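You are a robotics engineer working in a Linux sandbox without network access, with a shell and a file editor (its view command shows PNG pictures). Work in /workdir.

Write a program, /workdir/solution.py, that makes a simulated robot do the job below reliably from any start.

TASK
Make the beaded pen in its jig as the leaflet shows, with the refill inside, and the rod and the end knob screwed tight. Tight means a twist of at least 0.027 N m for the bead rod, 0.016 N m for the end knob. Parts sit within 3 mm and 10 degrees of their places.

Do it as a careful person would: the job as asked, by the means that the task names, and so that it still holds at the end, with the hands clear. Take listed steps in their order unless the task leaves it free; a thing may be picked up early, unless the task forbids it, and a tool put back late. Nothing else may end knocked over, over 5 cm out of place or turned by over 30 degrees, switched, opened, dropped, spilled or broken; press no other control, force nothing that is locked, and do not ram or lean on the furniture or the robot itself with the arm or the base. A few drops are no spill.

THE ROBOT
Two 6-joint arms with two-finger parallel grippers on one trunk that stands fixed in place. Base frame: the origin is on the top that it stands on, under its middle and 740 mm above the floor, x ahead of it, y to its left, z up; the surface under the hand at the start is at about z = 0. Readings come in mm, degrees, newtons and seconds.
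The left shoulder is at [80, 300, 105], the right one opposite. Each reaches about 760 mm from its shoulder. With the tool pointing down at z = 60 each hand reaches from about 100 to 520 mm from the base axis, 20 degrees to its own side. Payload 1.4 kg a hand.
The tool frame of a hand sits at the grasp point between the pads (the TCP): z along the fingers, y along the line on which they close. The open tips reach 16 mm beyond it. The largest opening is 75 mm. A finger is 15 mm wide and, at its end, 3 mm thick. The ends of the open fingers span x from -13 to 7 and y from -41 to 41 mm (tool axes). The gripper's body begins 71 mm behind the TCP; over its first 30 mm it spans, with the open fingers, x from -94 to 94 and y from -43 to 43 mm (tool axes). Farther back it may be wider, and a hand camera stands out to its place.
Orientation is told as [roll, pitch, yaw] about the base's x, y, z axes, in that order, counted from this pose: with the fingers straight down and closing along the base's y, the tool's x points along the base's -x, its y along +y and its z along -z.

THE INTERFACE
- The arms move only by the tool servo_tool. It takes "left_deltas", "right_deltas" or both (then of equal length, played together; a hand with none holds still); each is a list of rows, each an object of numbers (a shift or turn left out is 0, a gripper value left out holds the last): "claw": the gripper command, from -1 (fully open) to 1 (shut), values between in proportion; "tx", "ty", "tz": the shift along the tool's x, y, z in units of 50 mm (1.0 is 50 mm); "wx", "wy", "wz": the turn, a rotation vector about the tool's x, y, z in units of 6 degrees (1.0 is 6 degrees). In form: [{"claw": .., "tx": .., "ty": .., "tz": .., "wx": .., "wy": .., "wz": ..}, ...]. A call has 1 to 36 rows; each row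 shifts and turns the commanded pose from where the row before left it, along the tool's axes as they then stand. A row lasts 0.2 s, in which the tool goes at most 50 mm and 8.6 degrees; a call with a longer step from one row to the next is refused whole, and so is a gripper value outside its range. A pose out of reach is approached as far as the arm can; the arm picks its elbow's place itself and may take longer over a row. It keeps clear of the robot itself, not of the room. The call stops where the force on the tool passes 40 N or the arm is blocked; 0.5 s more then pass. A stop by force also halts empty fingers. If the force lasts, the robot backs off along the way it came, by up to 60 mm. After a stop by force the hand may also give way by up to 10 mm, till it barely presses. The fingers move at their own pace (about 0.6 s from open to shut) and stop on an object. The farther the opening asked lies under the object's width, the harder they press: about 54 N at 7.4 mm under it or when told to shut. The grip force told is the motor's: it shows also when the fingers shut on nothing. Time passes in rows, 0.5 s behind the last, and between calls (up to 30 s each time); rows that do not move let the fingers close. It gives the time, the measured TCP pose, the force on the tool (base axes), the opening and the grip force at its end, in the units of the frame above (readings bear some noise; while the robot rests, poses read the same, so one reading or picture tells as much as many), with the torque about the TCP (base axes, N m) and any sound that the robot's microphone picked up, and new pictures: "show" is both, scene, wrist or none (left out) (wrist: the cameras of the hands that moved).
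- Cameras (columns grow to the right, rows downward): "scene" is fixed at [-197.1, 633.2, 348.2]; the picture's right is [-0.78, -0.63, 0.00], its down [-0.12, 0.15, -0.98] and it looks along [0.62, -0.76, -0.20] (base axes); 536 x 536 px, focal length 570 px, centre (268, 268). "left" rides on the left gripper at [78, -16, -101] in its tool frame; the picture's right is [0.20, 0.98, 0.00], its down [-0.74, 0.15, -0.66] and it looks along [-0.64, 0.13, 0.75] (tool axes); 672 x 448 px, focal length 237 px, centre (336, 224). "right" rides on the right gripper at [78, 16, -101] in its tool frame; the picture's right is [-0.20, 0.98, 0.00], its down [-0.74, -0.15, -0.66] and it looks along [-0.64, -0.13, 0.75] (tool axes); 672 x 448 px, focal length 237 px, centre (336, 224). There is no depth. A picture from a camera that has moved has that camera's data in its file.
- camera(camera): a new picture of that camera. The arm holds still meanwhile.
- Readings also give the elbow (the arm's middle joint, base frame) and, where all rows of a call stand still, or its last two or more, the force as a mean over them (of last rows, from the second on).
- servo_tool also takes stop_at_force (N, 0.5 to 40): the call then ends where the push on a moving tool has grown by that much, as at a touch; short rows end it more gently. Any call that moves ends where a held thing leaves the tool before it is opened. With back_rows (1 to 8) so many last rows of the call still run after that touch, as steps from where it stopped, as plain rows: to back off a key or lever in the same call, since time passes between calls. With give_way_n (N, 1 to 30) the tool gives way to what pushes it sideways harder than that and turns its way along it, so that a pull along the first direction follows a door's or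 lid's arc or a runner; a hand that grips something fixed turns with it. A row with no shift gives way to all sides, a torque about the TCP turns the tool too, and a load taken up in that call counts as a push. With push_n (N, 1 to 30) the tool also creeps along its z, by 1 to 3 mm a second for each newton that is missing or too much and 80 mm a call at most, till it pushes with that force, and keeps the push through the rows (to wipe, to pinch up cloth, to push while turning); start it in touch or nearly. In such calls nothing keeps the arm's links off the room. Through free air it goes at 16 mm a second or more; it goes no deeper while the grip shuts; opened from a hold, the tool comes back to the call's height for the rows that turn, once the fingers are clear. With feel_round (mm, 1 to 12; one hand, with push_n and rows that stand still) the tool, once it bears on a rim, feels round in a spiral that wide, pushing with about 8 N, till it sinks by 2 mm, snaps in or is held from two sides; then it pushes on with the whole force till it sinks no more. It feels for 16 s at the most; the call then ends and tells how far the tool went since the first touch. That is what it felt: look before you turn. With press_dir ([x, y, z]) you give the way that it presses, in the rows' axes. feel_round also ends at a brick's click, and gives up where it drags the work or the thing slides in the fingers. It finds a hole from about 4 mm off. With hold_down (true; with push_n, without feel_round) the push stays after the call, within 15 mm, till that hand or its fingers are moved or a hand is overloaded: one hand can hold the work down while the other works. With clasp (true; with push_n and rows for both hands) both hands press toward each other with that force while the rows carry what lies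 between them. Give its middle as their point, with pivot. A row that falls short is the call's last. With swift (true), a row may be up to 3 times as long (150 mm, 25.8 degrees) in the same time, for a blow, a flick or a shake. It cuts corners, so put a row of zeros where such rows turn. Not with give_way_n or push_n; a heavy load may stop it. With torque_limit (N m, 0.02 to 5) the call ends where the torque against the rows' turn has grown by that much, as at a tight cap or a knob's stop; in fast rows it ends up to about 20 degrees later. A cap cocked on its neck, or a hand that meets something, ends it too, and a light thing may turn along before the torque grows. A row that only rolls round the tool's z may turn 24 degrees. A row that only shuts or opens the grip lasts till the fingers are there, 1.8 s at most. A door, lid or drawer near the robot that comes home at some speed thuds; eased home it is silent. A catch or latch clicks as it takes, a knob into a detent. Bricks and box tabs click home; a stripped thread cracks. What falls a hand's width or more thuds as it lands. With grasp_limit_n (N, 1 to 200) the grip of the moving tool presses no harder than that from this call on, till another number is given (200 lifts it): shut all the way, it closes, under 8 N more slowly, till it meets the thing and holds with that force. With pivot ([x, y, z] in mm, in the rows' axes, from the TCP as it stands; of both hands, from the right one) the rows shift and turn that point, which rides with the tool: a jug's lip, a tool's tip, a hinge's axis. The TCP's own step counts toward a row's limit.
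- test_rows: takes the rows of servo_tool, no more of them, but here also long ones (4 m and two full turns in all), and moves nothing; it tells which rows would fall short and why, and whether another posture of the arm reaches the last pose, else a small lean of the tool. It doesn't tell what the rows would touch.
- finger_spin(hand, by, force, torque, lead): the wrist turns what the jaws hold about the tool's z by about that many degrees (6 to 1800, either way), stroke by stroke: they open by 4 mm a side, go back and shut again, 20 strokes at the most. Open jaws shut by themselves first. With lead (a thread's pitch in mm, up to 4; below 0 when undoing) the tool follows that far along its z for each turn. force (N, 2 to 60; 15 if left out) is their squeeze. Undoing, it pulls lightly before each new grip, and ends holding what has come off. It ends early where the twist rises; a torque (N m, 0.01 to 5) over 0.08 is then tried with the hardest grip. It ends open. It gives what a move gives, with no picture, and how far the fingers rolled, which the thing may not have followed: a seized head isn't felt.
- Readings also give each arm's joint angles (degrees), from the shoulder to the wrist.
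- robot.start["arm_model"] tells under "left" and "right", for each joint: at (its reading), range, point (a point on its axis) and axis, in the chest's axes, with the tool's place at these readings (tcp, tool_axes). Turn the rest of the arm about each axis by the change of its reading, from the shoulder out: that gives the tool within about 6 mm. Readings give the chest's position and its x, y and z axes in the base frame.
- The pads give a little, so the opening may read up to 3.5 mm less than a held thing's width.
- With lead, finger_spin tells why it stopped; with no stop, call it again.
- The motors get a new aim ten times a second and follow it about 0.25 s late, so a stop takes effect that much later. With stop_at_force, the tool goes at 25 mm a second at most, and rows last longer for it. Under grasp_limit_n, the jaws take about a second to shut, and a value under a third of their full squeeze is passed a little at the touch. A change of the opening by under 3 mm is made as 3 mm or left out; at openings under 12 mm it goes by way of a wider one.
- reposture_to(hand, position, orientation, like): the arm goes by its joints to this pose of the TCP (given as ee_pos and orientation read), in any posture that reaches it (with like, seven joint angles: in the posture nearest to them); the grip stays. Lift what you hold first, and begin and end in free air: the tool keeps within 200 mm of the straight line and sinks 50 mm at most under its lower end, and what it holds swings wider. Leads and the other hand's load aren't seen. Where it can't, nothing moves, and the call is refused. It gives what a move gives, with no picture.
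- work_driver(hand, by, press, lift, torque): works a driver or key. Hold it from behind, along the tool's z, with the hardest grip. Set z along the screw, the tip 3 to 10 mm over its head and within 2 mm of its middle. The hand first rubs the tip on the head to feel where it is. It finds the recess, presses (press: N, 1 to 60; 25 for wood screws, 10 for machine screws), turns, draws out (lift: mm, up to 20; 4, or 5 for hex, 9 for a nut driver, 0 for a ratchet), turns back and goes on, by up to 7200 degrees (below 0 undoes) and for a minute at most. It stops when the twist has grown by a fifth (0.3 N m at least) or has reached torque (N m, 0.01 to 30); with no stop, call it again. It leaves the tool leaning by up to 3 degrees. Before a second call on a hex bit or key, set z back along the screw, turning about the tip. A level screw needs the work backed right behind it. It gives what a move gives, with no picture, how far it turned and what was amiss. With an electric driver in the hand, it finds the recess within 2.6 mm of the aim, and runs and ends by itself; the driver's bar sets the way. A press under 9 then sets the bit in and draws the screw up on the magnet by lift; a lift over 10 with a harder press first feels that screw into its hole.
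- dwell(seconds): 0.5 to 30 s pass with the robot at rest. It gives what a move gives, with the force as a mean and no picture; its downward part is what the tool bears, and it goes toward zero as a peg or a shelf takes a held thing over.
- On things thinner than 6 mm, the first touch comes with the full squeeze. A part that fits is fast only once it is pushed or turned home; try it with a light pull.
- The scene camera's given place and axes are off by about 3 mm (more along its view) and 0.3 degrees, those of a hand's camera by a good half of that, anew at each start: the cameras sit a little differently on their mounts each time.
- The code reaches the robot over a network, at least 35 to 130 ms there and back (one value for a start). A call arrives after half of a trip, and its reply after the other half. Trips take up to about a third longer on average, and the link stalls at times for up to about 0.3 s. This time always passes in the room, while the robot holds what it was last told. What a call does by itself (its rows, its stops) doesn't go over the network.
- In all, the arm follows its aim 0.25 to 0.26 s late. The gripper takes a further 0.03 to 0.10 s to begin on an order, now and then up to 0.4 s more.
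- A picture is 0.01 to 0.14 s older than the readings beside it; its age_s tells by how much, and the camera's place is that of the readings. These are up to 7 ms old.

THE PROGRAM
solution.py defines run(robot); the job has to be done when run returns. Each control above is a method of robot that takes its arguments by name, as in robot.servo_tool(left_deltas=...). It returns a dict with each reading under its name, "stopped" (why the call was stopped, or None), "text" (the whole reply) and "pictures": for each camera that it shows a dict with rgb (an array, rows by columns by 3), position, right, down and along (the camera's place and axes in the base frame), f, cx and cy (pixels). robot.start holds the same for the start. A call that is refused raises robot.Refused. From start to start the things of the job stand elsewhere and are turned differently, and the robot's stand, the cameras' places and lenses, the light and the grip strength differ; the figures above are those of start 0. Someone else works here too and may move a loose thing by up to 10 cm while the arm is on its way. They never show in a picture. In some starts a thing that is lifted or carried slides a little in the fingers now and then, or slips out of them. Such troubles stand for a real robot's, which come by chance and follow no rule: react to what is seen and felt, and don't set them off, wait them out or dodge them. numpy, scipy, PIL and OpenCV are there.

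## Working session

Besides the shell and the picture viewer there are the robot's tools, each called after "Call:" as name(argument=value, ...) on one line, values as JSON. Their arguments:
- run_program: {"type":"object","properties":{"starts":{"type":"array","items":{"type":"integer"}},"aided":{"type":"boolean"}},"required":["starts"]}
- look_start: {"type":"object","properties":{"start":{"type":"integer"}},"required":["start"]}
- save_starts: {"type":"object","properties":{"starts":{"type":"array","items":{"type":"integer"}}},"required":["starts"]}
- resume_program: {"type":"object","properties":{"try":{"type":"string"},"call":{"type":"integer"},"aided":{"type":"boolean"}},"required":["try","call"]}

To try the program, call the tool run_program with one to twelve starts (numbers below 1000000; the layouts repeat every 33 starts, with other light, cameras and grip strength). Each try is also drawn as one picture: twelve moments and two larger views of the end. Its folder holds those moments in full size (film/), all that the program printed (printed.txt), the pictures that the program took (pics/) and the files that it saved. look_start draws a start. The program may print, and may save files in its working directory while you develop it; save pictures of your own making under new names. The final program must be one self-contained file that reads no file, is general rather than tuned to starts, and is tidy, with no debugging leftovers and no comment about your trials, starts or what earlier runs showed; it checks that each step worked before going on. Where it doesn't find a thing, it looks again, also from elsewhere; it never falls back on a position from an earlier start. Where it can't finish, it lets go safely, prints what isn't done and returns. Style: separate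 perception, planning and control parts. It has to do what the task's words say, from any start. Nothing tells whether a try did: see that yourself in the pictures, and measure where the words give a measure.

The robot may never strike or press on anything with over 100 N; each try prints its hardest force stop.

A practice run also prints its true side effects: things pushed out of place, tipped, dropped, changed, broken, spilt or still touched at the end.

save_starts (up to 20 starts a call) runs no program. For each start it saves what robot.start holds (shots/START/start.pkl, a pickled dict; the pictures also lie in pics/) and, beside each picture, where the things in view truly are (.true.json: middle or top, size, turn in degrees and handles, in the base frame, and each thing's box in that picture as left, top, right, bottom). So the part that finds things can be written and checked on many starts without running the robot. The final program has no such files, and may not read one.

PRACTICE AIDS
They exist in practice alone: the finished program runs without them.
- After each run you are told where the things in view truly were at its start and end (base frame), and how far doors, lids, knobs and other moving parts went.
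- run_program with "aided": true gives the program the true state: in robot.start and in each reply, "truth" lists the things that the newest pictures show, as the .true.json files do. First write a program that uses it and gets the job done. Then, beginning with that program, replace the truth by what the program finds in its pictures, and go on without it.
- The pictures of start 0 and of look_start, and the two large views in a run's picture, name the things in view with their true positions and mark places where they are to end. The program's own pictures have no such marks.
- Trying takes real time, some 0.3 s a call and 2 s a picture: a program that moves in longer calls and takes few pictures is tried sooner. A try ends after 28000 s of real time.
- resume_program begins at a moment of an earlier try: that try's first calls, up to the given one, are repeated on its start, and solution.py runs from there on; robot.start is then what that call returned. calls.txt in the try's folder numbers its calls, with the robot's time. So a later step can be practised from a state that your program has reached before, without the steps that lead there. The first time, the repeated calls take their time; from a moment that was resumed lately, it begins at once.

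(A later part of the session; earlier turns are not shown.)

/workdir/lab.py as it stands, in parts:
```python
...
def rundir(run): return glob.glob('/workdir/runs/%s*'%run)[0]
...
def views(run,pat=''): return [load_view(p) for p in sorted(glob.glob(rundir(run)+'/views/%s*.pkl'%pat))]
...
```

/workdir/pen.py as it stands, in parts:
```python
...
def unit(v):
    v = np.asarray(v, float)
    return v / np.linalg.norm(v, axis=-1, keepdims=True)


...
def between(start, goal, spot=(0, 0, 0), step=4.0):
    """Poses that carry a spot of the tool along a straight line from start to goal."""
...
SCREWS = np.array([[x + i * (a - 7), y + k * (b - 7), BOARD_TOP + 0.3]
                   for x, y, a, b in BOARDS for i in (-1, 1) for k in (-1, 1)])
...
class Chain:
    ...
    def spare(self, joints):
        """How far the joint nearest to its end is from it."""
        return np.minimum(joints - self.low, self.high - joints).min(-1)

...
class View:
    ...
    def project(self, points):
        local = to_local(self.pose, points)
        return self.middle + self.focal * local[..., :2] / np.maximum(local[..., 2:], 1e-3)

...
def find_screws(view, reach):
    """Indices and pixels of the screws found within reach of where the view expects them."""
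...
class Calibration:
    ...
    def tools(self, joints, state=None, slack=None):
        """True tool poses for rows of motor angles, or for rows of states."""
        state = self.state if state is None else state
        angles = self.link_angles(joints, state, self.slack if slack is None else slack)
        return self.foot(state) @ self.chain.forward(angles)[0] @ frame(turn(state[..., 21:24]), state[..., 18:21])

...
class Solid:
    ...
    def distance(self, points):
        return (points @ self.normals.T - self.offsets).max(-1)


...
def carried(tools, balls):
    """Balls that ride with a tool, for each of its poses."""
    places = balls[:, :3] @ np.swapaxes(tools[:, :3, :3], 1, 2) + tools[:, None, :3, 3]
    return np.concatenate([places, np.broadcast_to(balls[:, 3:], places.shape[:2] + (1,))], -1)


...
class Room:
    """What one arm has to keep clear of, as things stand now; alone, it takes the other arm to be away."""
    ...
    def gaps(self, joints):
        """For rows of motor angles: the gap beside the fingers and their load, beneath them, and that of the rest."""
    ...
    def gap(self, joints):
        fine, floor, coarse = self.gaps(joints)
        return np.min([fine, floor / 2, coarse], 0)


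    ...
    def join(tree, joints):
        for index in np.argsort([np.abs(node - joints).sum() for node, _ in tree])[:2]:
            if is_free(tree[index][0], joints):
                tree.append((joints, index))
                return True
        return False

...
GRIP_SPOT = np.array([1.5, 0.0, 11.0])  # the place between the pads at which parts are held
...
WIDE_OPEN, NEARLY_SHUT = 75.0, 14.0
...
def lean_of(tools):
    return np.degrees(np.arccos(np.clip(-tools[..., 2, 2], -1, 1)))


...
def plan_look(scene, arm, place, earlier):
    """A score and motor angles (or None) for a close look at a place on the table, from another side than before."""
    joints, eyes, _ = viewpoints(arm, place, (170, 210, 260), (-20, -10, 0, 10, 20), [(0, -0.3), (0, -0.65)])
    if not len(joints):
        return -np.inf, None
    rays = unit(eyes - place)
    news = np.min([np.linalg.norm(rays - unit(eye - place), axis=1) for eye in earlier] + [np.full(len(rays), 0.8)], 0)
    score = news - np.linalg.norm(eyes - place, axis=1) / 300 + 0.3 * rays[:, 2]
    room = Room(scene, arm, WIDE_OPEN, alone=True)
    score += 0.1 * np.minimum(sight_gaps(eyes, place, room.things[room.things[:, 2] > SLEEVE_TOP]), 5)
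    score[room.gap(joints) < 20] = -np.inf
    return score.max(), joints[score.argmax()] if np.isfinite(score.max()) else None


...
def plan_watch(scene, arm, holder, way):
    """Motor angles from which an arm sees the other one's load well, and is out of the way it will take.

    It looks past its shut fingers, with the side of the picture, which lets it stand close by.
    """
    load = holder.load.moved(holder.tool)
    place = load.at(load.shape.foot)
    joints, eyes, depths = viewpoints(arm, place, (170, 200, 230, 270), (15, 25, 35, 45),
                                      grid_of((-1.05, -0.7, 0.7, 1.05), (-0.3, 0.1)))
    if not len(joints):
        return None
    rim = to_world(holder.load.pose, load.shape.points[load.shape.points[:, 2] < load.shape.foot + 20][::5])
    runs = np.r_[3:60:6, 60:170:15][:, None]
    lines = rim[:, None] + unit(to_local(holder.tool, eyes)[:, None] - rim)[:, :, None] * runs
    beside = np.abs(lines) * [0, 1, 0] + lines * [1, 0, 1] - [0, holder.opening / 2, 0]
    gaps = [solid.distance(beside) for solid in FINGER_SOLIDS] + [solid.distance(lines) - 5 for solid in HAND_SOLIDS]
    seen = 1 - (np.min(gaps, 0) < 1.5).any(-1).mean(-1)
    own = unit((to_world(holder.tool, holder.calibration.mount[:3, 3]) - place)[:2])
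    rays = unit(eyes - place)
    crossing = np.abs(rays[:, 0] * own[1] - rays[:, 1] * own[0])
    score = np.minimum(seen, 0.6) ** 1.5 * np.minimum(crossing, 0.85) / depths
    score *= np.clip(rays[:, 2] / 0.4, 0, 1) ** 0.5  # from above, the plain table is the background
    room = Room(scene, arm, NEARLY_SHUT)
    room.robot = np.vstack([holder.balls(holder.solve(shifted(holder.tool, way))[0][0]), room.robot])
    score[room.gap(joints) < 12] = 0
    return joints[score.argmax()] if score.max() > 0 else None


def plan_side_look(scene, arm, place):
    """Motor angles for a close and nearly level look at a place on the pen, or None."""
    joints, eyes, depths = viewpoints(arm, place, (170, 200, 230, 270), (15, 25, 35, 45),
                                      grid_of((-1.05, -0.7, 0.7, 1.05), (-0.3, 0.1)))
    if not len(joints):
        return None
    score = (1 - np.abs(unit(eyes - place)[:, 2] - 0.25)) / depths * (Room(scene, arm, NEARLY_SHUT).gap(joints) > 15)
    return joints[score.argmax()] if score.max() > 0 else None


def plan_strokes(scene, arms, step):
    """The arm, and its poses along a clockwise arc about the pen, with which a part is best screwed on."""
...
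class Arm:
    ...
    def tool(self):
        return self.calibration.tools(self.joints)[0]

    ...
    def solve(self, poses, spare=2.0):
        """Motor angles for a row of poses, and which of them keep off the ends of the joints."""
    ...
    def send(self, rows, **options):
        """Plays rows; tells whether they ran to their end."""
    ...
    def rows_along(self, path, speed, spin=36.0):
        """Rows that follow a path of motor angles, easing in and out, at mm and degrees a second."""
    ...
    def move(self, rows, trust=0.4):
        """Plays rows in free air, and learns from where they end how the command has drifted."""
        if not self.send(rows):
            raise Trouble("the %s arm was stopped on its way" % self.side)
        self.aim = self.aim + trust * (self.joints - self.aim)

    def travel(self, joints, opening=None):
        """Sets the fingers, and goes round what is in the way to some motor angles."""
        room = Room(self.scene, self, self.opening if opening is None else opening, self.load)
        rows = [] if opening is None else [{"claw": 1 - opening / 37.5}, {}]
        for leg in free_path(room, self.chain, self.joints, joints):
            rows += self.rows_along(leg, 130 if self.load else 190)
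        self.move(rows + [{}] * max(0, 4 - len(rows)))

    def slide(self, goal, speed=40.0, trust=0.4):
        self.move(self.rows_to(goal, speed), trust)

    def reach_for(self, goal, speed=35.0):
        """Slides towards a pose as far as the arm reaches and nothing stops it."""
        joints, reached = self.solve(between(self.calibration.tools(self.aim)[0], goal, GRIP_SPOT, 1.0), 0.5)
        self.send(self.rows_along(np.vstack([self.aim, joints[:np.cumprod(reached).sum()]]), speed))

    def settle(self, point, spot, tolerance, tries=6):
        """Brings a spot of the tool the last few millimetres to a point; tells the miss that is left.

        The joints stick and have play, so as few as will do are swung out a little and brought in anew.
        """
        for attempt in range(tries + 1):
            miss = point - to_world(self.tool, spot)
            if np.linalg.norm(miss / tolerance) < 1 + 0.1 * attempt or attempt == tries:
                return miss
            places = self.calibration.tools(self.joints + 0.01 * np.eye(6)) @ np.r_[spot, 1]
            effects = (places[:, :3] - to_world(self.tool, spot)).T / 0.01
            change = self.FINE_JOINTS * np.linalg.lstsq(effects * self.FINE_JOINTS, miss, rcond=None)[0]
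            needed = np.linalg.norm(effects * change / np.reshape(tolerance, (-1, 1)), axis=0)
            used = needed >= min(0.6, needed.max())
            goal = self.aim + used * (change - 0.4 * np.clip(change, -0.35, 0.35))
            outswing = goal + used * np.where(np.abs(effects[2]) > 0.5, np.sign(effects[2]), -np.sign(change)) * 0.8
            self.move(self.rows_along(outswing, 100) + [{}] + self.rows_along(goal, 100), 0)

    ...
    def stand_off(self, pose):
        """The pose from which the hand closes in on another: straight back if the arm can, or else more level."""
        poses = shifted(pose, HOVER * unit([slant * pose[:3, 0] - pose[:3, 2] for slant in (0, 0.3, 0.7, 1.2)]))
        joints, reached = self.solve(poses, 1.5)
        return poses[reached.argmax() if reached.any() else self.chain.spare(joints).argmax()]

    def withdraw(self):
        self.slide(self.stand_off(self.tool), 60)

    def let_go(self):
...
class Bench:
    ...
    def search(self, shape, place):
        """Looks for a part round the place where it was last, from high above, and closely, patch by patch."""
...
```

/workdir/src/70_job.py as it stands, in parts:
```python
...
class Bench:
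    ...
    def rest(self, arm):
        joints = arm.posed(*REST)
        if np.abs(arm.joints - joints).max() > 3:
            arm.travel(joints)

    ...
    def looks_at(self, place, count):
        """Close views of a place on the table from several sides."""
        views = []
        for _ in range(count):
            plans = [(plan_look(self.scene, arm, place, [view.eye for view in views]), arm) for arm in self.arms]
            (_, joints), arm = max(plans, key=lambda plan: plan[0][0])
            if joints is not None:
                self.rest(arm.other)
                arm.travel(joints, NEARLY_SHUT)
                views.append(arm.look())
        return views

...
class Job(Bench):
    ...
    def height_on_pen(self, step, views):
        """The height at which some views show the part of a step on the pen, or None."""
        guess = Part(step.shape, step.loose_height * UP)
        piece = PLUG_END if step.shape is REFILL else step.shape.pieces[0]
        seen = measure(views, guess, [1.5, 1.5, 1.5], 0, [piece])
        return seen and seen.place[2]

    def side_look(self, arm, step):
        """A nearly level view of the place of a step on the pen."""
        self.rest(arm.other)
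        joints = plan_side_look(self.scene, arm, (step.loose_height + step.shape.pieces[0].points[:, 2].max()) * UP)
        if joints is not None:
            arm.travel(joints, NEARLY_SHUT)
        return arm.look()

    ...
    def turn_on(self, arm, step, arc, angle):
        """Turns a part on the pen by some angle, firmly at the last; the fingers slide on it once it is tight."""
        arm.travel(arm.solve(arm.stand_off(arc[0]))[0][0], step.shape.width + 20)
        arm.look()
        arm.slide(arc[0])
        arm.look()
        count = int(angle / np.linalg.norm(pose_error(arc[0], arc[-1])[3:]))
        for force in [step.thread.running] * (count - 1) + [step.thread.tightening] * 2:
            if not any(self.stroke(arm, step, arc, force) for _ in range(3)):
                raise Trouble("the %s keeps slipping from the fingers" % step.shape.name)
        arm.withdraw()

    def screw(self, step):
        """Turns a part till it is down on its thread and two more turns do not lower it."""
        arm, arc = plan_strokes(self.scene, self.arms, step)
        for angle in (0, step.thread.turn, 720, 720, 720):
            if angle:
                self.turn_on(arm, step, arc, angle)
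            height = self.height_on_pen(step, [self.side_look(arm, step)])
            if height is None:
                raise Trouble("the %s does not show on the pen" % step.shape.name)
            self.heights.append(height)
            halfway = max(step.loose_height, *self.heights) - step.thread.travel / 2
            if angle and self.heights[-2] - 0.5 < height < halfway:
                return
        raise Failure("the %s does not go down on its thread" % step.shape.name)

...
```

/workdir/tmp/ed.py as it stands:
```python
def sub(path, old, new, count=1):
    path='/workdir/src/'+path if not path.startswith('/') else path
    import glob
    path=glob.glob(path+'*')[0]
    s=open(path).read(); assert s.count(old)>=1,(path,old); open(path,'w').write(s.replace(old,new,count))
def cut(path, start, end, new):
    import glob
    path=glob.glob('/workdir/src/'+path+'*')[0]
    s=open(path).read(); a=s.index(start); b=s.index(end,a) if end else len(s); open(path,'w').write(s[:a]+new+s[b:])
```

```bash
cd /workdir && sed -n 395,440p solution.py; sed -n 1125,1285p solution.py
```

```text
        rotations = np.eye(3) + np.sin(angles) * self.skews + (1 - np.cos(angles)) * (self.skews @ self.skews)
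        links = frame(rotations, self.points - np.einsum("njab,jb->nja", rotations, self.points))
        for k in range(1, 6):
            links[:, k] = links[:, k - 1] @ links[:, k]
        points = np.einsum("njab,jb->nja", links[..., :3, :3], self.points) + links[..., :3, 3]
        return links[:, 5] @ self.tool, points, np.einsum("njab,jb->nja", links[..., :3, :3], self.axes)

    def pose(self, joints):
        return self.forward(joints)[0][0]

    def jacobian(self, joints):
        poses, points, axes = self.forward(joints)
        shifts = np.radians(np.cross(axes, poses[:, None, :3, 3] - points))
        return poses, np.swapaxes(np.concatenate([shifts, axes], -1), 1, 2)

    def inverse(self, goals, joints):
        """Joint angles for a row of poses, and which of them were reached."""
        joints = np.broadcast_to(joints, (len(goals), 6)).astype(float)
        weight = np.array([1, 1, 1, 4, 4, 4.0])
        for _ in range(30):
            poses, jacobian = self.jacobian(joints)
            error, jacobian = pose_error(goals, poses) * weight, jacobian * weight[:, None]
            if np.abs(error).max() < 1e-3:
                break
            transposed = np.swapaxes(jacobian, 1, 2)
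            step = np.linalg.solve(transposed @ jacobian + 0.01 * np.eye(6), transposed @ error[..., None])[..., 0]
            step *= 30 / np.maximum(30, np.abs(step).max(1, keepdims=True))
            joints = np.clip(joints + step, self.low - 10, self.high + 10)
        return joints, np.abs(error).max(1) < 0.02

    def spare(self, joints):
        """How far the joint nearest to its end is from it."""
        return np.minimum(joints - self.low, self.high - joints).min(-1)

    def read(self, reading, side):
        """Joint angles that agree best with both the joint and the pose readings."""
        joints = np.array(reading[side + "_joint angles"])[self.JOINTS]
        poses, jacobian = self.jacobian(joints)
        weight = np.array([0.4, 0.4, 0.4, 0.7, 0.7, 0.7])
        rows = np.vstack([jacobian[0] * weight[:, None], np.eye(6)])
        error = np.r_[pose_error(read_pose(reading, side), poses[0]) * weight, np.zeros(6)]
        return joints + np.linalg.lstsq(rows, error, rcond=None)[0]


def read_pose(reading, side):
    rotation = Rotation.from_euler("xyz", reading[side + "_orientation"], degrees=True).as_matrix()
class Solid:
    """A convex body that tells how far points are from it."""

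    def __init__(self, corners):
        self.corners = np.asarray(corners, float)
        self.normals = np.unique(np.vstack([ConvexHull(corners).equations[:, :3], ALL_ROUND]).round(4), axis=0)
        self.offsets = (self.corners @ self.normals.T).max(0)

    def distance(self, points):
        return (points @ self.normals.T - self.offsets).max(-1)


class Leaflet(Solid):
    """The leaflet on its stand, with balls along the edges that a hand's faces could meet."""

    def __init__(self, pose):
        super().__init__(to_world(pose, LEAFLET))
        self.edges = np.array([np.r_[self.corners[a] + share * (self.corners[b] - self.corners[a]), 0]
                               for a, b in ((1, 2), (5, 6), (2, 6)) for share in np.linspace(0, 1, 20)])


FINGERTIP_CORNERS = 2 * len(FINGER_PIECES[0])
FINGER_SOLIDS = [Solid(piece) for piece in FINGER_PIECES]
HAND_SOLIDS = [Solid(piece) for piece in HAND_PIECES]


def hand_gaps(tools, opening, balls):
    """For each tool pose, how far the fingers and how far the rest of the hand stay from some balls."""
    local = (balls[..., :3] - tools[:, None, :3, 3]) @ tools[:, :3, :3]
    radii = np.broadcast_to(balls[..., 3], local.shape[:2])
    near = (np.abs(local - [3, 0, -87]) < np.array([103, 62, 103]) + FAR + radii[..., None]).all(-1)
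    points = local[near]
    beside = np.column_stack([points[:, 0], np.abs(points[:, 1]) - opening / 2, points[:, 2]])
    gaps = np.full((2, len(tools)), FAR)
    for gap, solids, at in zip(gaps, (FINGER_SOLIDS, HAND_SOLIDS), (beside, points)):
        np.minimum.at(gap, np.nonzero(near)[0], np.min([solid.distance(at) for solid in solids], 0) - radii[near])
    return gaps


def ball_gaps(moving, balls):
    """For each row of moving balls, how far they stay from the other balls."""
    a, b = moving[..., :3], balls[:, :3]
    squares = (a * a).sum(-1)[..., None] + (b * b).sum(-1) - 2 * a @ b.T
    return (np.sqrt(np.maximum(squares, 0)) - moving[..., 3:] - balls[:, 3]).min((1, 2))


def carried(tools, balls):
    """Balls that ride with a tool, for each of its poses."""
    places = balls[:, :3] @ np.swapaxes(tools[:, :3, :3], 1, 2) + tools[:, None, :3, 3]
    return np.concatenate([places, np.broadcast_to(balls[:, 3:], places.shape[:2] + (1,))], -1)


def link_balls(skeleton):
    """Balls along the links of an arm, for each row of joint places."""
    places = [skeleton[:, k] + share * (skeleton[:, k + 1] - skeleton[:, k])
              for k, count in ((1, 5), (2, 5), (3, 2), (4, 1)) for share in np.arange(count) / count]
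    places = np.stack(places, 1)
    return np.concatenate([places, np.full(places.shape[:2] + (1,), 46.0)], -1)


def own_gaps(kinematics, joints, opening):
    """For rows of motor angles, how far a hand stays from its own upper arm and foot, beyond what the robot demands."""
    tools, points, _ = kinematics.forward(joints)
    upper = points[:, 1:2] + np.linspace(0, 0.8, 10)[:, None] * (points[:, 2:3] - points[:, 1:2])
    foot = ARM_FOOT + np.r_[kinematics.points[0, :2], 0, 0]
    foot[:, 3] = np.maximum(foot[:, 3], 40)
    upper = np.pad(upper, ((0, 0), (0, 0), (0, 1)), constant_values=40)
    return np.vstack([hand_gaps(tools, opening, upper), hand_gaps(tools, opening, foot)]).min(0)


class Room:
    """What one arm has to keep clear of, as things stand now; alone, it takes the other arm to be away."""

    def __init__(self, scene, arm, opening, load=None, ignore=None, alone=False):
        self.arm, self.leaflet, self.opening, self.load = arm, scene.leaflet, opening, load
        self.corners = np.pad(np.vstack(hand_pieces(opening)), ((0, 0), (0, 1)))
        self.things = np.vstack([FIXTURES] + [part.balls() for part in scene.things() if part is not ignore])
        self.robot = np.vstack([carried(scene.base[None], TRUNK)[0], arm.other.foot_balls()]
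                               + ([] if alone else [arm.other.balls()]))

    def gaps(self, joints):
        """For rows of motor angles: the gap beside the fingers and their load, beneath them, and that of the rest."""
        tools = self.arm.calibration.tools(joints)
        links = link_balls(self.arm.skeleton(joints))[:, 4:]
        corners = carried(tools, self.corners)[..., :3]
        fingers, hand = hand_gaps(tools, self.opening, self.things)
        heights = corners[..., 2] - surface_under(corners)
        fine, floor = [fingers], [heights[:, :FINGERTIP_CORNERS].min(1)]
        coarse = [hand, heights[:, FINGERTIP_CORNERS:].min(1), own_gaps(self.arm.chain, joints, self.opening),
                  hand_gaps(tools, self.opening, self.robot).min(0) - 10, links[..., 2].min(1) - 70,
                  ball_gaps(links, self.robot) - 10, ball_gaps(links, self.things[self.things[:, 2] > 60])]
        if self.leaflet:
            away = self.leaflet.distance(corners)
            fine += [away[:, :FINGERTIP_CORNERS].min(1)]
            coarse += [away[:, FINGERTIP_CORNERS:].min(1) - 5, self.leaflet.distance(links[..., :3]).min(1) - 51,
                       hand_gaps(tools, self.opening, self.leaflet.edges).min(0) - 5]
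        if self.load:
            load = carried(tools, self.load.balls())
            fine += [ball_gaps(load, self.things)]
            floor += [(load[..., 2] - load[..., 3] - surface_under(load)).min(1)]
            coarse += [ball_gaps(load, np.vstack([self.robot, self.arm.foot_balls()]))]
        return np.min(fine, 0), np.min(floor, 0), np.min(coarse, 0)

    def gap(self, joints):
        fine, floor, coarse = self.gaps(joints)
        return np.min([fine, floor / 2, coarse], 0)


def joint_line(start, goal, step=1.5):
    count = int(np.abs(goal - start).max() / step) + 1
    return start + np.arange(1, count + 1)[:, None] / count * (goal - start)


def random_stops(room, kinematics, ends, margin, count=400):
    """Motor angles in free air round the way between two ends, those that make the least detour first."""
    random = np.random.default_rng(0)
    stops = ends[0] + random.random((count, 1)) * (ends[1] - ends[0])
    stops += np.linspace(0.15, 1, count)[:, None] * random.normal([0, -12, -12, 0, 0, 0], 20, (count, 6))
    stops = stops[(kinematics.spare(stops) > 2) & (room.gap(stops) > margin + 4)]
    places = np.hstack([kinematics.forward(np.vstack([ends, stops]))[0][:, :3, 3], 2 * np.vstack([ends, stops])])
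    return stops[np.argsort(np.linalg.norm(places[2:, None] - places[:2], axis=-1).sum(1))]


def free_path(room, kinematics, start, goal, margin=18.0):
    """Motor angles that lead from start to goal through free air, by way of random stops if need be."""
    ends = np.array([start, goal])
    end_gaps = room.gap(ends)

    def is_free(a, b):
        line = joint_line(a, b)
        away = np.abs(line[:, None] - ends).max(-1)
        return (room.gap(line) >= np.minimum(margin, (end_gaps - 1 + 0.5 * away).min(1))).all()

    def route(tree, index):
        return [] if index is None else [tree[index][0]] + route(tree, tree[index][1])

    def join(tree, joints):
        for index in np.argsort([np.abs(node - joints).sum() for node, _ in tree])[:2]:
            if is_free(tree[index][0], joints):
                tree.append((joints, index))
                return True
        return False

    def join_trees():
        trees = [(start, None)], [(goal, None)]
        for joints in random_stops(room, kinematics, ends, margin):
            if all([join(tree, joints) for tree in trees]):
                return route(trees[0], len(trees[0]) - 1)[::-1] + route(trees[1], len(trees[1]) - 1)[1:]
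        raise Trouble("there is no free way for the arm")

    stops = [start, goal] if is_free(start, goal) else join_trees()
    legs = []
    while len(stops) > 1:
        reach = next(k for k in range(len(stops) - 1, 0, -1) if k == 1 or is_free(stops[0], stops[k]))
        legs.append(joint_line(stops[0], stops[reach]))
        stops = stops[reach:]
    return legs


# ======================================================================================
# Planning: grasps, holds and viewpoints
```

View /workdir/runs/040_start232/film.png

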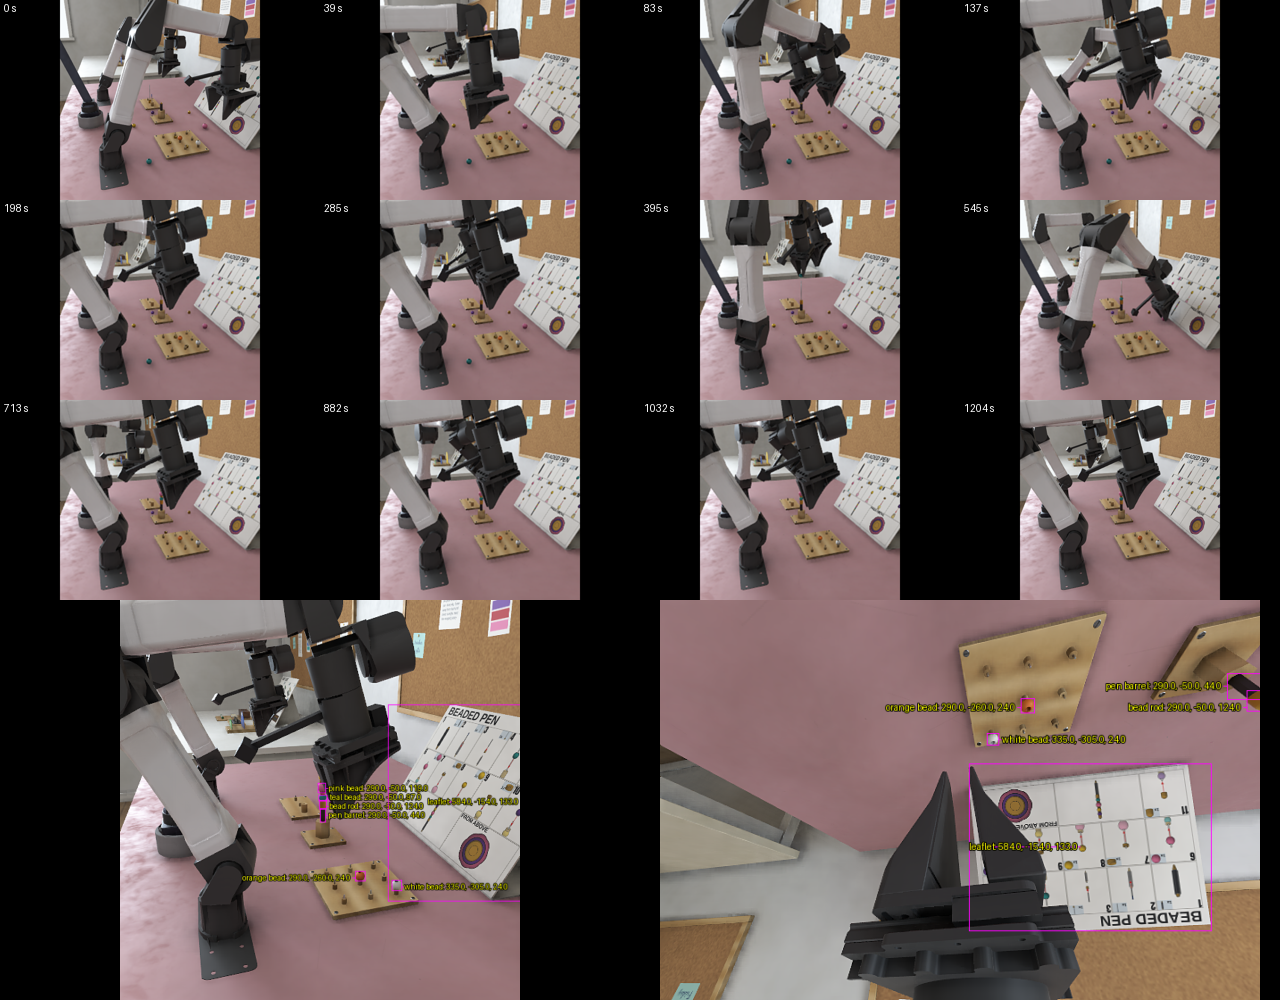

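```bash
cd /workdir && python3 - <<'E'
import glob,json,numpy as np
np.set_printoptions(precision=0,suppress=True)
for run in('040_start232',):
    prev=None; out=[]
    for f in sorted(glob.glob(f'runs/{run}/pics/*_right.json')):
        j=json.load(open(f)); p=np.array(j['position'])
        if prev is None or np.linalg.norm(p-prev)>25: out.append('%s%s'%(f.split('/')[-1][:3],p))
        prev=p
    print(run,' '.join(out))
prev=None; out=[]
for f in sorted(glob.glob('runs/041_start232/pics/*_right.json')):
    j=json.load(open(f)); p=np.array(j['position'])
    if prev is None or np.linalg.norm(p-prev)>25: out.append('%s%s'%(f.split('/')[-1][:3],p))
    prev=p
print(' '.join(out))
E
grep -h "off aim\|\] [a-zA-Z].*stop\|short\|blocked" runs/041_start232/log.txt | cut -c1-220; echo; grep -h "stopped on its way" -B4 runs/03[678]_*/log.txt | cut -c1-220 | head -60
```

```text
040_start232 000[ 324. -280.  230.] 023[ 129. -254.  281.] 025[ 260. -410.  256.] 027[ 170. -178.  263.] 030[  87. -106.  261.] 032[209. -82. 240.] 034[ 229. -284.  242.] 037[  97. -300.  252.] 055[ 261. -229.  177.] 230[ 121. -444.  121.] 234[ 122. -424.   79.] 244[ 216. -137.  268.] 258[ 203. -152.  215.] 262[ 198. -378.  133.] 266[ 212. -363.   88.] 279[ 214. -130.  263.] 299[ 199. -144.  230.] 303[ 303. -210.  132.] 307[ 321. -204.   84.] 316[ 277. -151.  204.] 318[ 150. -102.  174.] 325[340. -99. 170.] 327[ 413. -179.  152.] 334[ 308. -223.  157.] 336[ 376. -101.  200.] 338[ 408. -244.  164.] 340[ 336. -163.  164.] 342[ 316. -130.   95.] 346[ 344. -125.   55.] 358[ 326. -111.  319.] 372[ 305. -112.  284.] 376[ 242. -376.   90.] 380[ 245. -350.   52.] 393[ 212. -209.  217.] 396[ 149. -103.  178.] 402[ 140. -262.  152.] 406[ 154. -260.  104.] 417[ 219. -125.  282.] 440[ 173. -238.  126.] 444[ 172.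 -218.   81.] 452[ 214. -134.  265.] 473[ 200. -151.  260.] 490[ 128. -256.  280.] 492[ 261. -411.  257.] 494[ 171. -177.  264.] 496[  88. -105.  261.] 498[210. -82. 242.] 500[ 229. -285.  241.] 502[ 199. -289.  125.] 506[ 208. -270.   80.] 514[ 214. -135.  264.] 526[ 200. -150.  270.] 544[ 296. -246.  243.] 564[ 326. -100.  129.] 568[340. -86.  83.] 577[ 214. -134.  266.] 595[ 203. -148.  297.] 731[ 160. -140.  229.]
000[ 324. -280.  230.] 023[ 130. -255.  282.] 025[ 260. -412.  256.] 027[ 170. -177.  263.] 030[  87. -106.  260.] 032[208. -81. 240.] 034[ 230. -284.  243.] 037[  97. -301.  252.] 058[ 259. -231.  178.] 237[ 120. -443.  122.] 241[ 122. -426.   77.] 254[ 216. -137.  269.] 266[ 206. -150.  213.] 270[ 199. -378.  133.] 274[ 213. -363.   88.] 287[ 215. -132.  266.] 301[ 199. -147.  225.] 305[ 302. -209.  131.] 309[ 322. -204.   83.] 318[ 215. -139.  269.] 333[ 203. -152.  236.] 336[ 243. -379.   92.] 340[ 247. -351.   53.] 348[ 202. -147.  226.] 375[ 181. -170.  200.] 378[ 140. -230.  126.] 382[ 143. -211.   81.] 390[ 214. -138.  264.] 410[ 203. -150.  261.] 413[ 141. -260.  151.] 417[ 156. -261.  104.] 428[ 220. -126.  281.] 443[ 200. -142.  287.] 459[ 305. -236.  275.] 487[325. -98. 128.] 491[341. -86.  81.] 499[ 213. -131.  266.] 513[ 200. -152.  299.] 655[ 185. -172.  232.]
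   [210] right off aim [ 0.33 -0.52 -0.35  1.57 -1.24  0.83] rows 3 F [-0.5, 0.3, 6.0]
   [467] left off aim [ 0.02 -1.78  3.22 -1.82 -0.21 -0.13] rows 5 F [-2.9, 2.7, -1.5]

   settle x1 [-0.81 -0.1  -0.24]
   grip 14.6 13N [ 1.68  0.21 10.34]
   [373] heard: thud | stopped in row 9 (left hand): the held thing left the tool
   [373] left off aim [-13.73  -1.22  10.99 -17.18  -3.6    1.14] rows 13 F [-0.5, 1.5, -0.9]
Trying again, as the left arm was stopped on its way.
--
   settle x6 [-2.37 -0.18 -0.81]
   grip 11.2 11N [ 5.45 -0.19 14.04]
   [386] stopped in row 5 (right hand): the held thing left the tool
   [386] right off aim [-20.28 -20.8   40.95 -20.75   1.76   3.94] rows 12 F [-2.4, -1.0, -0.9]
Trying again, as the right arm was stopped on its way.
--
[572] RECOVER
[573] PUT_DOWN
   [575] stopped in row 10 (right hand): the held thing left the tool
   [575] right off aim [ -2.4    6.66 -15.97   8.55   0.12  -0.92] rows 13 F [1.5, 1.2, -0.1]
Trying again, as the right arm was stopped on its way.
```

```bash
cd /workdir && python3 - <<'E'
import glob,re,numpy as np
R=np.load('tmp/allviews.npy')
for d in sorted(glob.glob('runs/03[68]_*')+glob.glob('runs/041_*')):
    run=int(d[5:8]); st=int(d.split('start')[-1]); out=[]; on=False
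    for l in open(d+'/log.txt'):
        if 'SCREW' in l: on=True; out.append('|')
        elif 'PICK' in l or 'UPRIGHT' in l: on=False
        m=re.search(r'\[(\d+)\] height (\S+)',l)
        if m and on:
            r=R[(R[:,0]==run)&(R[:,1]==st)&(R[:,2]==int(m[1]))]
            out.append('%s(s%d,e%d)'%(m[2],r[0,4],r[0,8]) if len(r) else m[2])
    print(run,st,' '.join(out))
E
cat > tmp/r5.py <<'E'
import sys; sys.path.insert(0,'/workdir')
from lab import *
d=rundir('041_start245')
job=pickle.load(open(sorted(glob.glob(d+'/state_*.pkl'),key=lambda f:int(f.split('_')[-1][:-4]))[-1],'rb'))[0]
arm=job.arms[1]
print(arm.chain.low,arm.chain.high)
for v in views('041_start245'):
    if 385<=v.n<=400 and v.side=='right': print(v.n,v.joints,arm.chain.spare(v.joints),'lean %.0f'%lean_of(v.tool),v.tool[:3,3],v.load and v.load.axis)
E
python3 tmp/r5.py
```

```text
36 34 | 2.29(s3,e47) -0.15(s3,e48) -0.17(s3,e47) | 3.87(s2,e31) 1.44(s2,e30) 1.69(s2,e30)
36 38 | 2.23(s3,e106) -0.22(s3,e106) -0.22(s3,e106) | 3.0(s1,e58) 0.68(s1,e58) 0.7(s1,e58)
36 40 | 1.99(s3,e79) -0.34(s3,e79) -0.43(s3,e79) | 3.39(s2,e79) 0.75(s2,e79) 0.58(s2,e79)
36 41 | 2.07(s3,e69) -0.18(s3,e67) -0.11(s3,e68) | 2.87(s1,e56) 0.85(s1,e56) 0.96(s1,e57)
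36 43 | 1.78(s6,e109) -0.53(s5,e109) -0.44(s6,e109) | 3.75(s2,e87) 0.82(s2,e87) 0.77(s2,e87)
36 44 | 2.03(s6,e119) -0.39(s6,e120) -0.42(s6,e120) | 4.06(s3,e97) 0.86(s3,e98) 0.88(s3,e97)
36 46 | 2.28(s3,e77) -0.14(s3,e78) -0.11(s3,e78) | 3.26(s2,e50) 0.69(s2,e50) 0.87(s2,e50)
36 47 | 1.82(s3,e53) -0.37(s3,e54) -0.38(s3,e54) | 3.54(s1,e44) 1.19(s1,e42) 0.99(s1,e41)
36 49 | 1.69(s3,e51) -0.72(s3,e52) -0.61(s3,e52) | 3.4(s2,e87) 0.77(s2,e87) 0.79(s2,e87)
36 50 | 1.95(s5,e112) -0.51(s4,e112) -0.54(s5,e112) | 3.36(s2,e90) 1.0(s2,e89) 0.64(s2,e89)
38 38 | 1.73(s3,e50) -0.67(s3,e50) -0.55(s3,e52) | 2.66(s1,e57) 0.98(s1,e56) 0.62(s1,e57)
38 51 | 2.16(s2,e74) -0.06(s2,e74) -0.04(s2,e74) | 3.34(s2,e88) 0.39(s2,e89) 0.45(s2,e88)
38 52 | 1.98(s3,e46) -0.36(s3,e47) -0.27(s3,e46) | 3.15(s1,e56) 0.82(s1,e55) 0.82(s1,e55)
38 54 | 2.11(s6,e111) -0.49(s6,e110) -0.5(s6,e110) | 3.81(s2,e94) 0.91(s2,e94) 0.84(s2,e94)
38 55 | 2.02(s6,e118) -0.38(s6,e118) -0.38(s6,e117) | 4.18(s3,e95) 0.98(s3,e95) 0.53(s3,e95)
38 56 | 1.55(s2,e43) -1.07(s2,e42) -0.83(s2,e43) | 2.95(s1,e70) 0.41(s1,e70) 0.4(s1,e70)
38 59 | 2.02(s3,e53) -0.24(s3,e53) -0.43(s3,e53) | 3.51(s2,e89) 0.56(s2,e90) 0.41(s2,e90)
38 60 | 1.71(s2,e110) -0.48(s3,e110) -0.37(s3,e110) | 3.78(s1,e46) 1.14(s1,e46) 1.07(s1,e46)
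38 61 | 2.18(s3,e84) 0.05(s3,e84) -0.19(s3,e84) | 3.74(s2,e33) 1.25(s2,e33) 1.27(s2,e35)
38 62 | 1.94(s6,e116) -0.47(s6,e117) -0.42(s5,e116) | 3.44(s1,e39) 0.92(s1,e38) 0.38(s1,e39) 0.77(s1,e38)
38 63 | 2.04(s5,e124) -0.45(s6,e123) -0.48(s6,e123) | 3.68(s1,e55) 0.57(s1,e56) 0.72(s1,e57)
38 64 | 1.74(s3,e47) -0.35(s3,e48) -0.65(s3,e48) | 3.04(s1,e56) 0.73(s1,e56) 0.62(s1,e55)
41 232 | 2.48(s3,e47) -0.09(s3,e47) -0.25(s3,e47) | 4.02(s2,e35) 1.36(s2,e32) 1.35(s2,e33)
41 245 | 1.84(s2,e54) -0.59(s2,e54) -0.58(s2,e55) | 3.34(s1,e42) 0.29(s1,e40) 0.66(s1,e43)
41 249 | None(s0,e26) None(s6,e108) 2.75(s2,e24) | 3.13(s0,e23) 0.04(s3,e25) -0.67(s3,e55)
[-148.  -88.    2.  -88.    2. -118.] [173. 118. 175.  88. 178. 118.]
389 [25.31 26.12 75.24 79.61 46.12 82.57] 8.393311335270326 lean 44 [  3.92  -9.46 187.23] [ 0.7   0.04 -0.71]
392 [25.4  27.4  75.08 79.59 46.08 82.41] 8.413049261756768 lean 44 [  5.85  -8.44 180.31] [ 0.69  0.02 -0.72]
400 [25.42 27.91 77.68 77.9  46.3  85.3 ] 10.100761003880635 lean 44 [  5.59  -8.23 165.65] None
```

```bash
cd /workdir && sed -n 1286,1420p solution.py; sed -n 112,142p solution.py
```

```text
# ======================================================================================

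GRIP_SPOT = np.array([1.5, 0.0, 11.0])  # the place between the pads at which parts are held
TIP_ROUNDING = 0.6  # the fingers' corners are round, so they stop short of the model's by this much
WIDE_OPEN, NEARLY_SHUT = 75.0, 14.0
HOVER = 50.0  # how far back a hand stands before it closes in on a part
ENTRY_GAP = 4.0  # how far above the pen a part is lined up


@dataclass
class Seat:
    """Where a part's origin comes down: it starts at entry and may drop the last of the way to end."""
    entry: np.ndarray
    end: np.ndarray
    drop: float = 0.0
    axis: np.ndarray = field(default_factory=UP.copy)


@dataclass
class Hold:
    """How a hand presents its load at a seat, and how far short of the end it has to let go."""
    score: float
    azimuth: float
    short: float


@dataclass
class Grasp:
    """How a hand takes a part: the pose and opening at the part, and the part's pose in the hand."""
    score: float
    arm: object
    tool: np.ndarray
    opening: float
    load: Part


def presenting(load, point, azimuths, axis=UP):
    """Tool poses that stand a held part at a point along an axis, with the hand turned to some azimuths."""
    upright = swing(FINGERS_DOWN @ load.axis, UP) @ FINGERS_DOWN
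    rotations = swing(UP, axis) @ turn(np.multiply.outer(azimuths, UP)) @ upright
    return frame(rotations, point - rotations @ load.place)


def between_pads(tool, part):
    """The place to which the shutting fingers push a part."""
    height = 0 if part.shape.is_ball else (to_world(tool, GRIP_SPOT) - part.place) @ part.axis
    return part.place - to_local(tool, part.at(height))[1] * tool[:3, 1]


def lean_of(tools):
    return np.degrees(np.arccos(np.clip(-tools[..., 2, 2], -1, 1)))


def askew(arm, tools, place):
    """By how much a hand is turned from pointing straight out at a place."""
    return np.abs(wrap(azimuth_of(-tools[..., :3, 0] + tools[..., :3, 2]) - arm.outward(place)))


def hold_options(arm, loads, seat):
    """For each load and each of some azimuths: how well the arm can reach a seat, or minus infinity."""
    offsets = np.arange(-105, 106, 15)
    azimuths = arm.outward(seat.end) + offsets
    tools = np.array([presenting(load, seat.entry, azimuths, seat.axis) for load in loads])
    joints, reached = arm.solve(tools, 3.0)
    spare = np.where(reached, arm.chain.spare(joints), -np.inf).reshape(tools.shape[:2])
    strain = 0.02 * askew(arm, tools, seat.end) + 0.05 * np.abs(lean_of(tools) - 24)
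    strain += 0.15 * np.maximum(56 - joints[:, 2], 0).reshape(strain.shape)  # a nearly straight elbow moves jerkily
    return azimuths, 0.2 * np.minimum(spare, 10) - strain


def plan_hold(scene, arm, load, seat, ignore=None):
    """The best way for an arm to bring its load down on a seat and draw back from it, or None."""
    azimuths, (scores,) = hold_options(arm, [load], seat)
    length = np.linalg.norm(seat.entry - seat.end)
    shorts = np.linspace(length, 0, int(length / 1.5) + 2)
    rooms = [Room(scene, arm, load.shape.width + gap, ignore=ignore, alone=True) for gap in (0, 7)]
    best = None
    for index in np.argsort(-scores)[:min(5, np.isfinite(scores).sum())]:
        if best and best.score > scores[index]:
            break
        bottom = presenting(load, seat.end, azimuths[index], seat.axis)
        joints, good = arm.solve(shifted(bottom, np.outer(shorts / length, seat.entry - seat.end)))
        for fine, floor, coarse in (room.gaps(joints) for room in rooms):
            good &= (fine > 0.3) & (floor > 0) & (coarse > 5)
        short = shorts[np.cumprod(good).sum() - 1]
        score = scores[index] - 0.04 * short
        if good[0] and short <= seat.drop and (best is None or score > best.score):
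            best = Hold(score, azimuths[index], short)
    return best


def hand_turns(azimuths, leans, rolls=0.0):
    """Tool rotations with the fingers leaning towards azimuths, and rolled to the side."""
    turns = [turn(np.outer(angles, axis)) for angles, axis in ((azimuths, UP), (rolls, [1, 0, 0]), (leans, [0, -1, 0]))]
    return turns[0] @ turns[1] @ turns[2] @ FINGERS_DOWN


def odd_turns(outward, count):
    """Tool rotations at random, over all that an arm may manage at the table."""
    random = np.random.default_rng(0)
    azimuths, leans = outward + random.uniform(-120, 120, count), random.uniform(-40, 70, count)
    return hand_turns(azimuths, leans, random.normal(0, 18, count))


def tip_clearance(tools, opening):
    """How far the fingertips stay above the table and the boards."""
    corners = np.vstack(hand_pieces(opening)[:2]) @ np.swapaxes(tools[..., :3, :3], -1, -2) + tools[..., None, :3, 3]
    return (corners[..., 2] - surface_under(corners)).min(-1) + TIP_ROUNDING


def grasp_poses(part, rotations, heights, edges):
    """Tool poses that hold a part at heights along it: as deep between the pads as what it lies on allows.

    The edges tell how far the hold moves across the pads as it moves out to the fingertips.
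    """
    spots = GRIP_SPOT + np.linspace(0, 1, 8)[:, None, None] * (np.outer(edges, [1, 0, 0]) + [0, 0, 3.5])
    tools = frame(rotations, part.at(heights[:, None]) - np.einsum("nab,snb->sna", rotations, spots))
    clearance = np.min([tip_clearance(tools, part.shape.width + gap) for gap in (0, 5)], 0)
    depth = np.where(clearance[-1] > 0, (clearance > 0).argmax(0), -1), np.arange(len(rotations))
    return shifted(tools[depth], np.outer(np.clip(-clearance[depth], 0, 1.5), UP))


def plain_grasps(arm, part):
    """Tool poses, and heights on the part, for grasps with the fingers side by side."""
    azimuths, heights = arm.outward(part.place) + np.arange(-105, 106, 15), [part.shape.grip]
    if abs(part.axis[2]) < 0.99:
        azimuths, heights = np.r_[azimuths, azimuth_of(part.axis) + np.array([0, 180])], part.shape.grips
    across = np.abs(np.array([heading(azimuth + 90) for azimuth in azimuths]) @ part.axis) <= part.shape.askew + 0.09
    azimuths, leans, heights = grid_of(azimuths[across], np.arange(-30, 46, 5), heights).T
    return grasp_poses(part, hand_turns(azimuths, leans), heights, np.clip(leans / 10, -4, 2.5)), heights


def odd_grasps(arm, part, count=1500):
    """Tool poses, and heights on the part, for grasps of any lean and roll."""
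    rotations, random = odd_turns(arm.outward(part.place), count), np.random.default_rng(1)
def pose_error(goal, pose):
    """Shift and turn from pose to goal, in world axes."""
    spin = goal[..., :3, :3] @ np.swapaxes(pose[..., :3, :3], -1, -2)
    return np.concatenate([goal[..., :3, 3] - pose[..., :3, 3], turn_vector(spin)], -1)


def between(start, goal, spot=(0, 0, 0), step=4.0):
    """Poses that carry a spot of the tool along a straight line from start to goal."""
    a, b = to_world(start, spot), to_world(goal, spot)
    spin = pose_error(goal, start)[3:]
    count = int(max(np.linalg.norm(b - a) / step, np.linalg.norm(spin) / (step / 2))) + 1
    share = np.arange(1, count + 1)[:, None] / count
    rotations = turn(share * spin) @ start[:3, :3]
    return frame(rotations, a + share * (b - a) - rotations @ np.asarray(spot, float))


def body_of_revolution(profile, sides=40):
    """Surface points of a part, from pairs of radius and height."""
    angles = np.linspace(0, 2 * np.pi, sides, endpoint=False)
    return np.array([[r * np.cos(a), r * np.sin(a), z] for r, z in profile for a in angles])


def grid_of(*runs):
    return np.stack(np.meshgrid(*runs, indexing="ij"), -1).reshape(-1, len(runs)).astype(float)


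def box_corners(low, high):
    return np.array([[x, y, z] for x in (low[0], high[0]) for y in (low[1], high[1]) for z in (low[2], high[2])], float)


ALL_ROUND = unit([v for v in grid_of(*[[-1, 0, 1]] * 3) if v.any()])
```

```bash
cd /workdir && cat > tmp/r6.py <<'E'
import sys; sys.path.insert(0,'/workdir')
from lab import *
from scipy.optimize import least_squares
d=rundir('041_start249')
job=pickle.load(open(sorted(glob.glob(d+'/state_*.pkl'))[0],'rb'))[0]; arm=job.arms[0]
V={n:views('041_start249','%03d_l'%n)[0] for n in (91,92,95,97,148)}
g=lambda v:cv2.cvtColor(v.rgb.astype(np.uint8),cv2.COLOR_RGB2GRAY)
def track(a,b):
    m=(a.hidden==0).astype(np.uint8); p=cv2.goodFeaturesToTrack(g(a),150,0.02,8,mask=m)
    q,ok,_=cv2.calcOpticalFlowPyrLK(g(a),g(b),p,None,winSize=(21,21),maxLevel=4)
    return p[ok[:,0]>0,0],q[ok[:,0]>0,0]
p,q=track(V[91],V[92]); print('91->92 median shift',np.median(q-p,0),'p90',np.percentile(np.linalg.norm(q-p,axis=1),90))
print('leaflet',job.scene.leaflet.corners.round(0).tolist())
for n,v in V.items():
    r=Room(job.scene,arm,14,alone=True); c=carried(v.tool[None],r.corners)[0,:,:3]
    print(n,'leaflet gap',job.scene.leaflet.distance(c).min().round(1),'gaps',np.ravel(r.gaps(v.joints[None])),'tool',v.tool[:3,3])
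v=V[91]; P=SCREWS[[6,9,11]]
print(v.project(SCREWS[4:12]).round(0).tolist())
print(find_screws(v,25))
E
python3 tmp/r6.py
```

```text
91->92 median shift [-0.02 -0.02] p90 0.12613767
leaflet [[136.0, -161.0, 0.0], [136.0, -161.0, 6.0], [267.0, -191.0, 265.0], [324.0, -204.0, 0.0], [230.0, 249.0, 0.0], [230.0, 249.0, 6.0], [362.0, 218.0, 265.0], [418.0, 205.0, 0.0]]
91 leaflet gap 49.6 gaps [40.   86.03 30.  ] tool [118.66 -42.69 103.27]
92 leaflet gap 49.6 gaps [40.   86.03 30.  ] tool [118.66 -42.69 103.27]
95 leaflet gap 43.6 gaps [40.   83.04 30.  ] tool [122.26 -41.94  98.9 ]
97 leaflet gap 45.0 gaps [40.   91.51 30.  ] tool [126.54 -43.74 107.73]
148 leaflet gap 47.4 gaps [40.   83.34 30.  ] tool [120.29 -43.91 100.23]
[[135.0, 70.0], [-4.0, -61.0], [220.0, 66.0], [122.0, -81.0], [252.0, 195.0], [201.0, 154.0], [327.0, 199.0], [307.0, 156.0]]
(array([6, 9]), array([[235.9 ,  85.55],
       [210.3 , 163.64]]))
```

```bash
cd /workdir && cp -r src tmp/src_ctx8a && sed -n '/def recover/,/def persist/p' src/70_job.py && python3 - <<'E'
import sys; sys.path.insert(0,'tmp')
from ed import *
sub('55_grasps','''def hold_options(arm, loads, seat):''','''def stretch(joints):
    """For rows of motor angles, by how much the elbow is too straight to move and stop smoothly."""
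    return np.maximum(56 - joints[:, 2], 0)


def hold_options(arm, loads, seat):''')
sub('55_grasps','''    strain += 0.15 * np.maximum(56 - joints[:, 2], 0).reshape(strain.shape)  # a nearly straight elbow moves jerkily
''','''    strain += 0.15 * stretch(joints).reshape(strain.shape)
''')
sub('55_grasps','''    score = news - np.linalg.norm(eyes - place, axis=1) / 300 + 0.3 * rays[:, 2]
''','''    score = news - np.linalg.norm(eyes - place, axis=1) / 300 + 0.3 * rays[:, 2] - stretch(joints) / 80
''')
sub('55_grasps','''    score = np.minimum(seen, 0.6) ** 1.5 * np.minimum(crossing, 0.85) / depths
''','''    score = np.minimum(seen, 0.6) ** 1.5 * np.minimum(crossing, 0.85) / (depths + 2 * stretch(joints))
''')
sub('55_grasps','''    score = (1 - np.abs(unit(eyes - place)[:, 2] - 0.25)) / depths * (Room(scene, arm, NEARLY_SHUT).gap(joints) > 15)
''','''    score = (1 - np.abs(unit(eyes - place)[:, 2] - 0.25)) / (depths + 4 * stretch(joints))
    score[Room(scene, arm, NEARLY_SHUT).gap(joints) <= 15] = 0
''')
cut('60_arm','    def reach_for(','    def settle(','''    def rows_towards(self, goal, speed):
        """Rows that slide towards a pose as far as the arm reaches."""
        joints, reached = self.solve(between(self.calibration.tools(self.aim)[0], goal, GRIP_SPOT, 1.0), 0.5)
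        return self.rows_along(np.vstack([self.aim, joints[:np.cumprod(reached).sum()]]), speed)

    def reach_for(self, goal):
        """Slides towards a pose as far as the arm reaches and nothing stops it."""
        self.send(self.rows_towards(goal, 35))

''')
sub('60_arm','''        self.slide(self.stand_off(self.tool), 60)
''','''        self.move(self.rows_towards(self.stand_off(self.tool), 60))
''')
sub('70_job','''        arm.travel(arm.solve(arm.stand_off(arc[0]))[0][0], step.shape.width + 20)
''','''        self.rest(arm.other)
        arm.travel(arm.solve(arm.stand_off(arc[0]))[0][0], step.shape.width + 20)
''')
sub('70_job','''        """Turns a part till it is down on its thread and two more turns do not lower it."""
        arm, arc = plan_strokes(self.scene, self.arms, step)
        for angle in (0, step.thread.turn, 720, 720, 720):
            if angle:
                self.turn_on(arm, step, arc, angle)
            height = self.height_on_pen(step, [self.side_look(arm, step)])
''','''        """Turns a part till it is down on its thread and two more turns do not lower it.

        If the hand that turns it does not see it so, the other one takes over the looking.
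        """
        arm, arc = plan_strokes(self.scene, self.arms, step)
        for angle, viewer in zip([0, step.thread.turn] + [720] * 4, [arm] * 4 + [arm.other] * 2):
            if angle:
                self.turn_on(arm, step, arc, angle)
            height = self.height_on_pen(step, [self.side_look(viewer, step)])
''')
E
grep -n "reach_for" src/*.py
```

```text
    def recover(self):
        """Brings the hands clear after some trouble, and takes note of a part that has left the fingers."""
        for arm in self.arms:
            if arm.load and not arm.grips(arm.load.shape):
                self.last_seen, arm.load = arm.load.moved(arm.tool).place * [1, 1, 0], None
                self.robot.dwell(seconds=2)
            if arm.load:
                foot = arm.load.moved(arm.tool).at(arm.load.shape.foot)
                clear = self.scene.pen.balls()[:, 2].max() + 12 if np.linalg.norm(foot[:2]) < 20 else 45
                if foot[2] < clear:
                    arm.slide(shifted(arm.tool, (clear - foot[2]) * UP), 30)
            elif Room(self.scene, arm, arm.opening, alone=True).gap(arm.joints)[0] < 8:
                arm.fingers(max(arm.opening, 8) + 4)
                arm.withdraw()

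    def persist(self, step):
src/60_arm.py:150:    def reach_for(self, goal):
src/70_job.py:335:        arm.reach_for(presenting(arm.load, pen_seat(step).end + (hold.short - bool(step.thread)) * UP, hold.azimuth))
```

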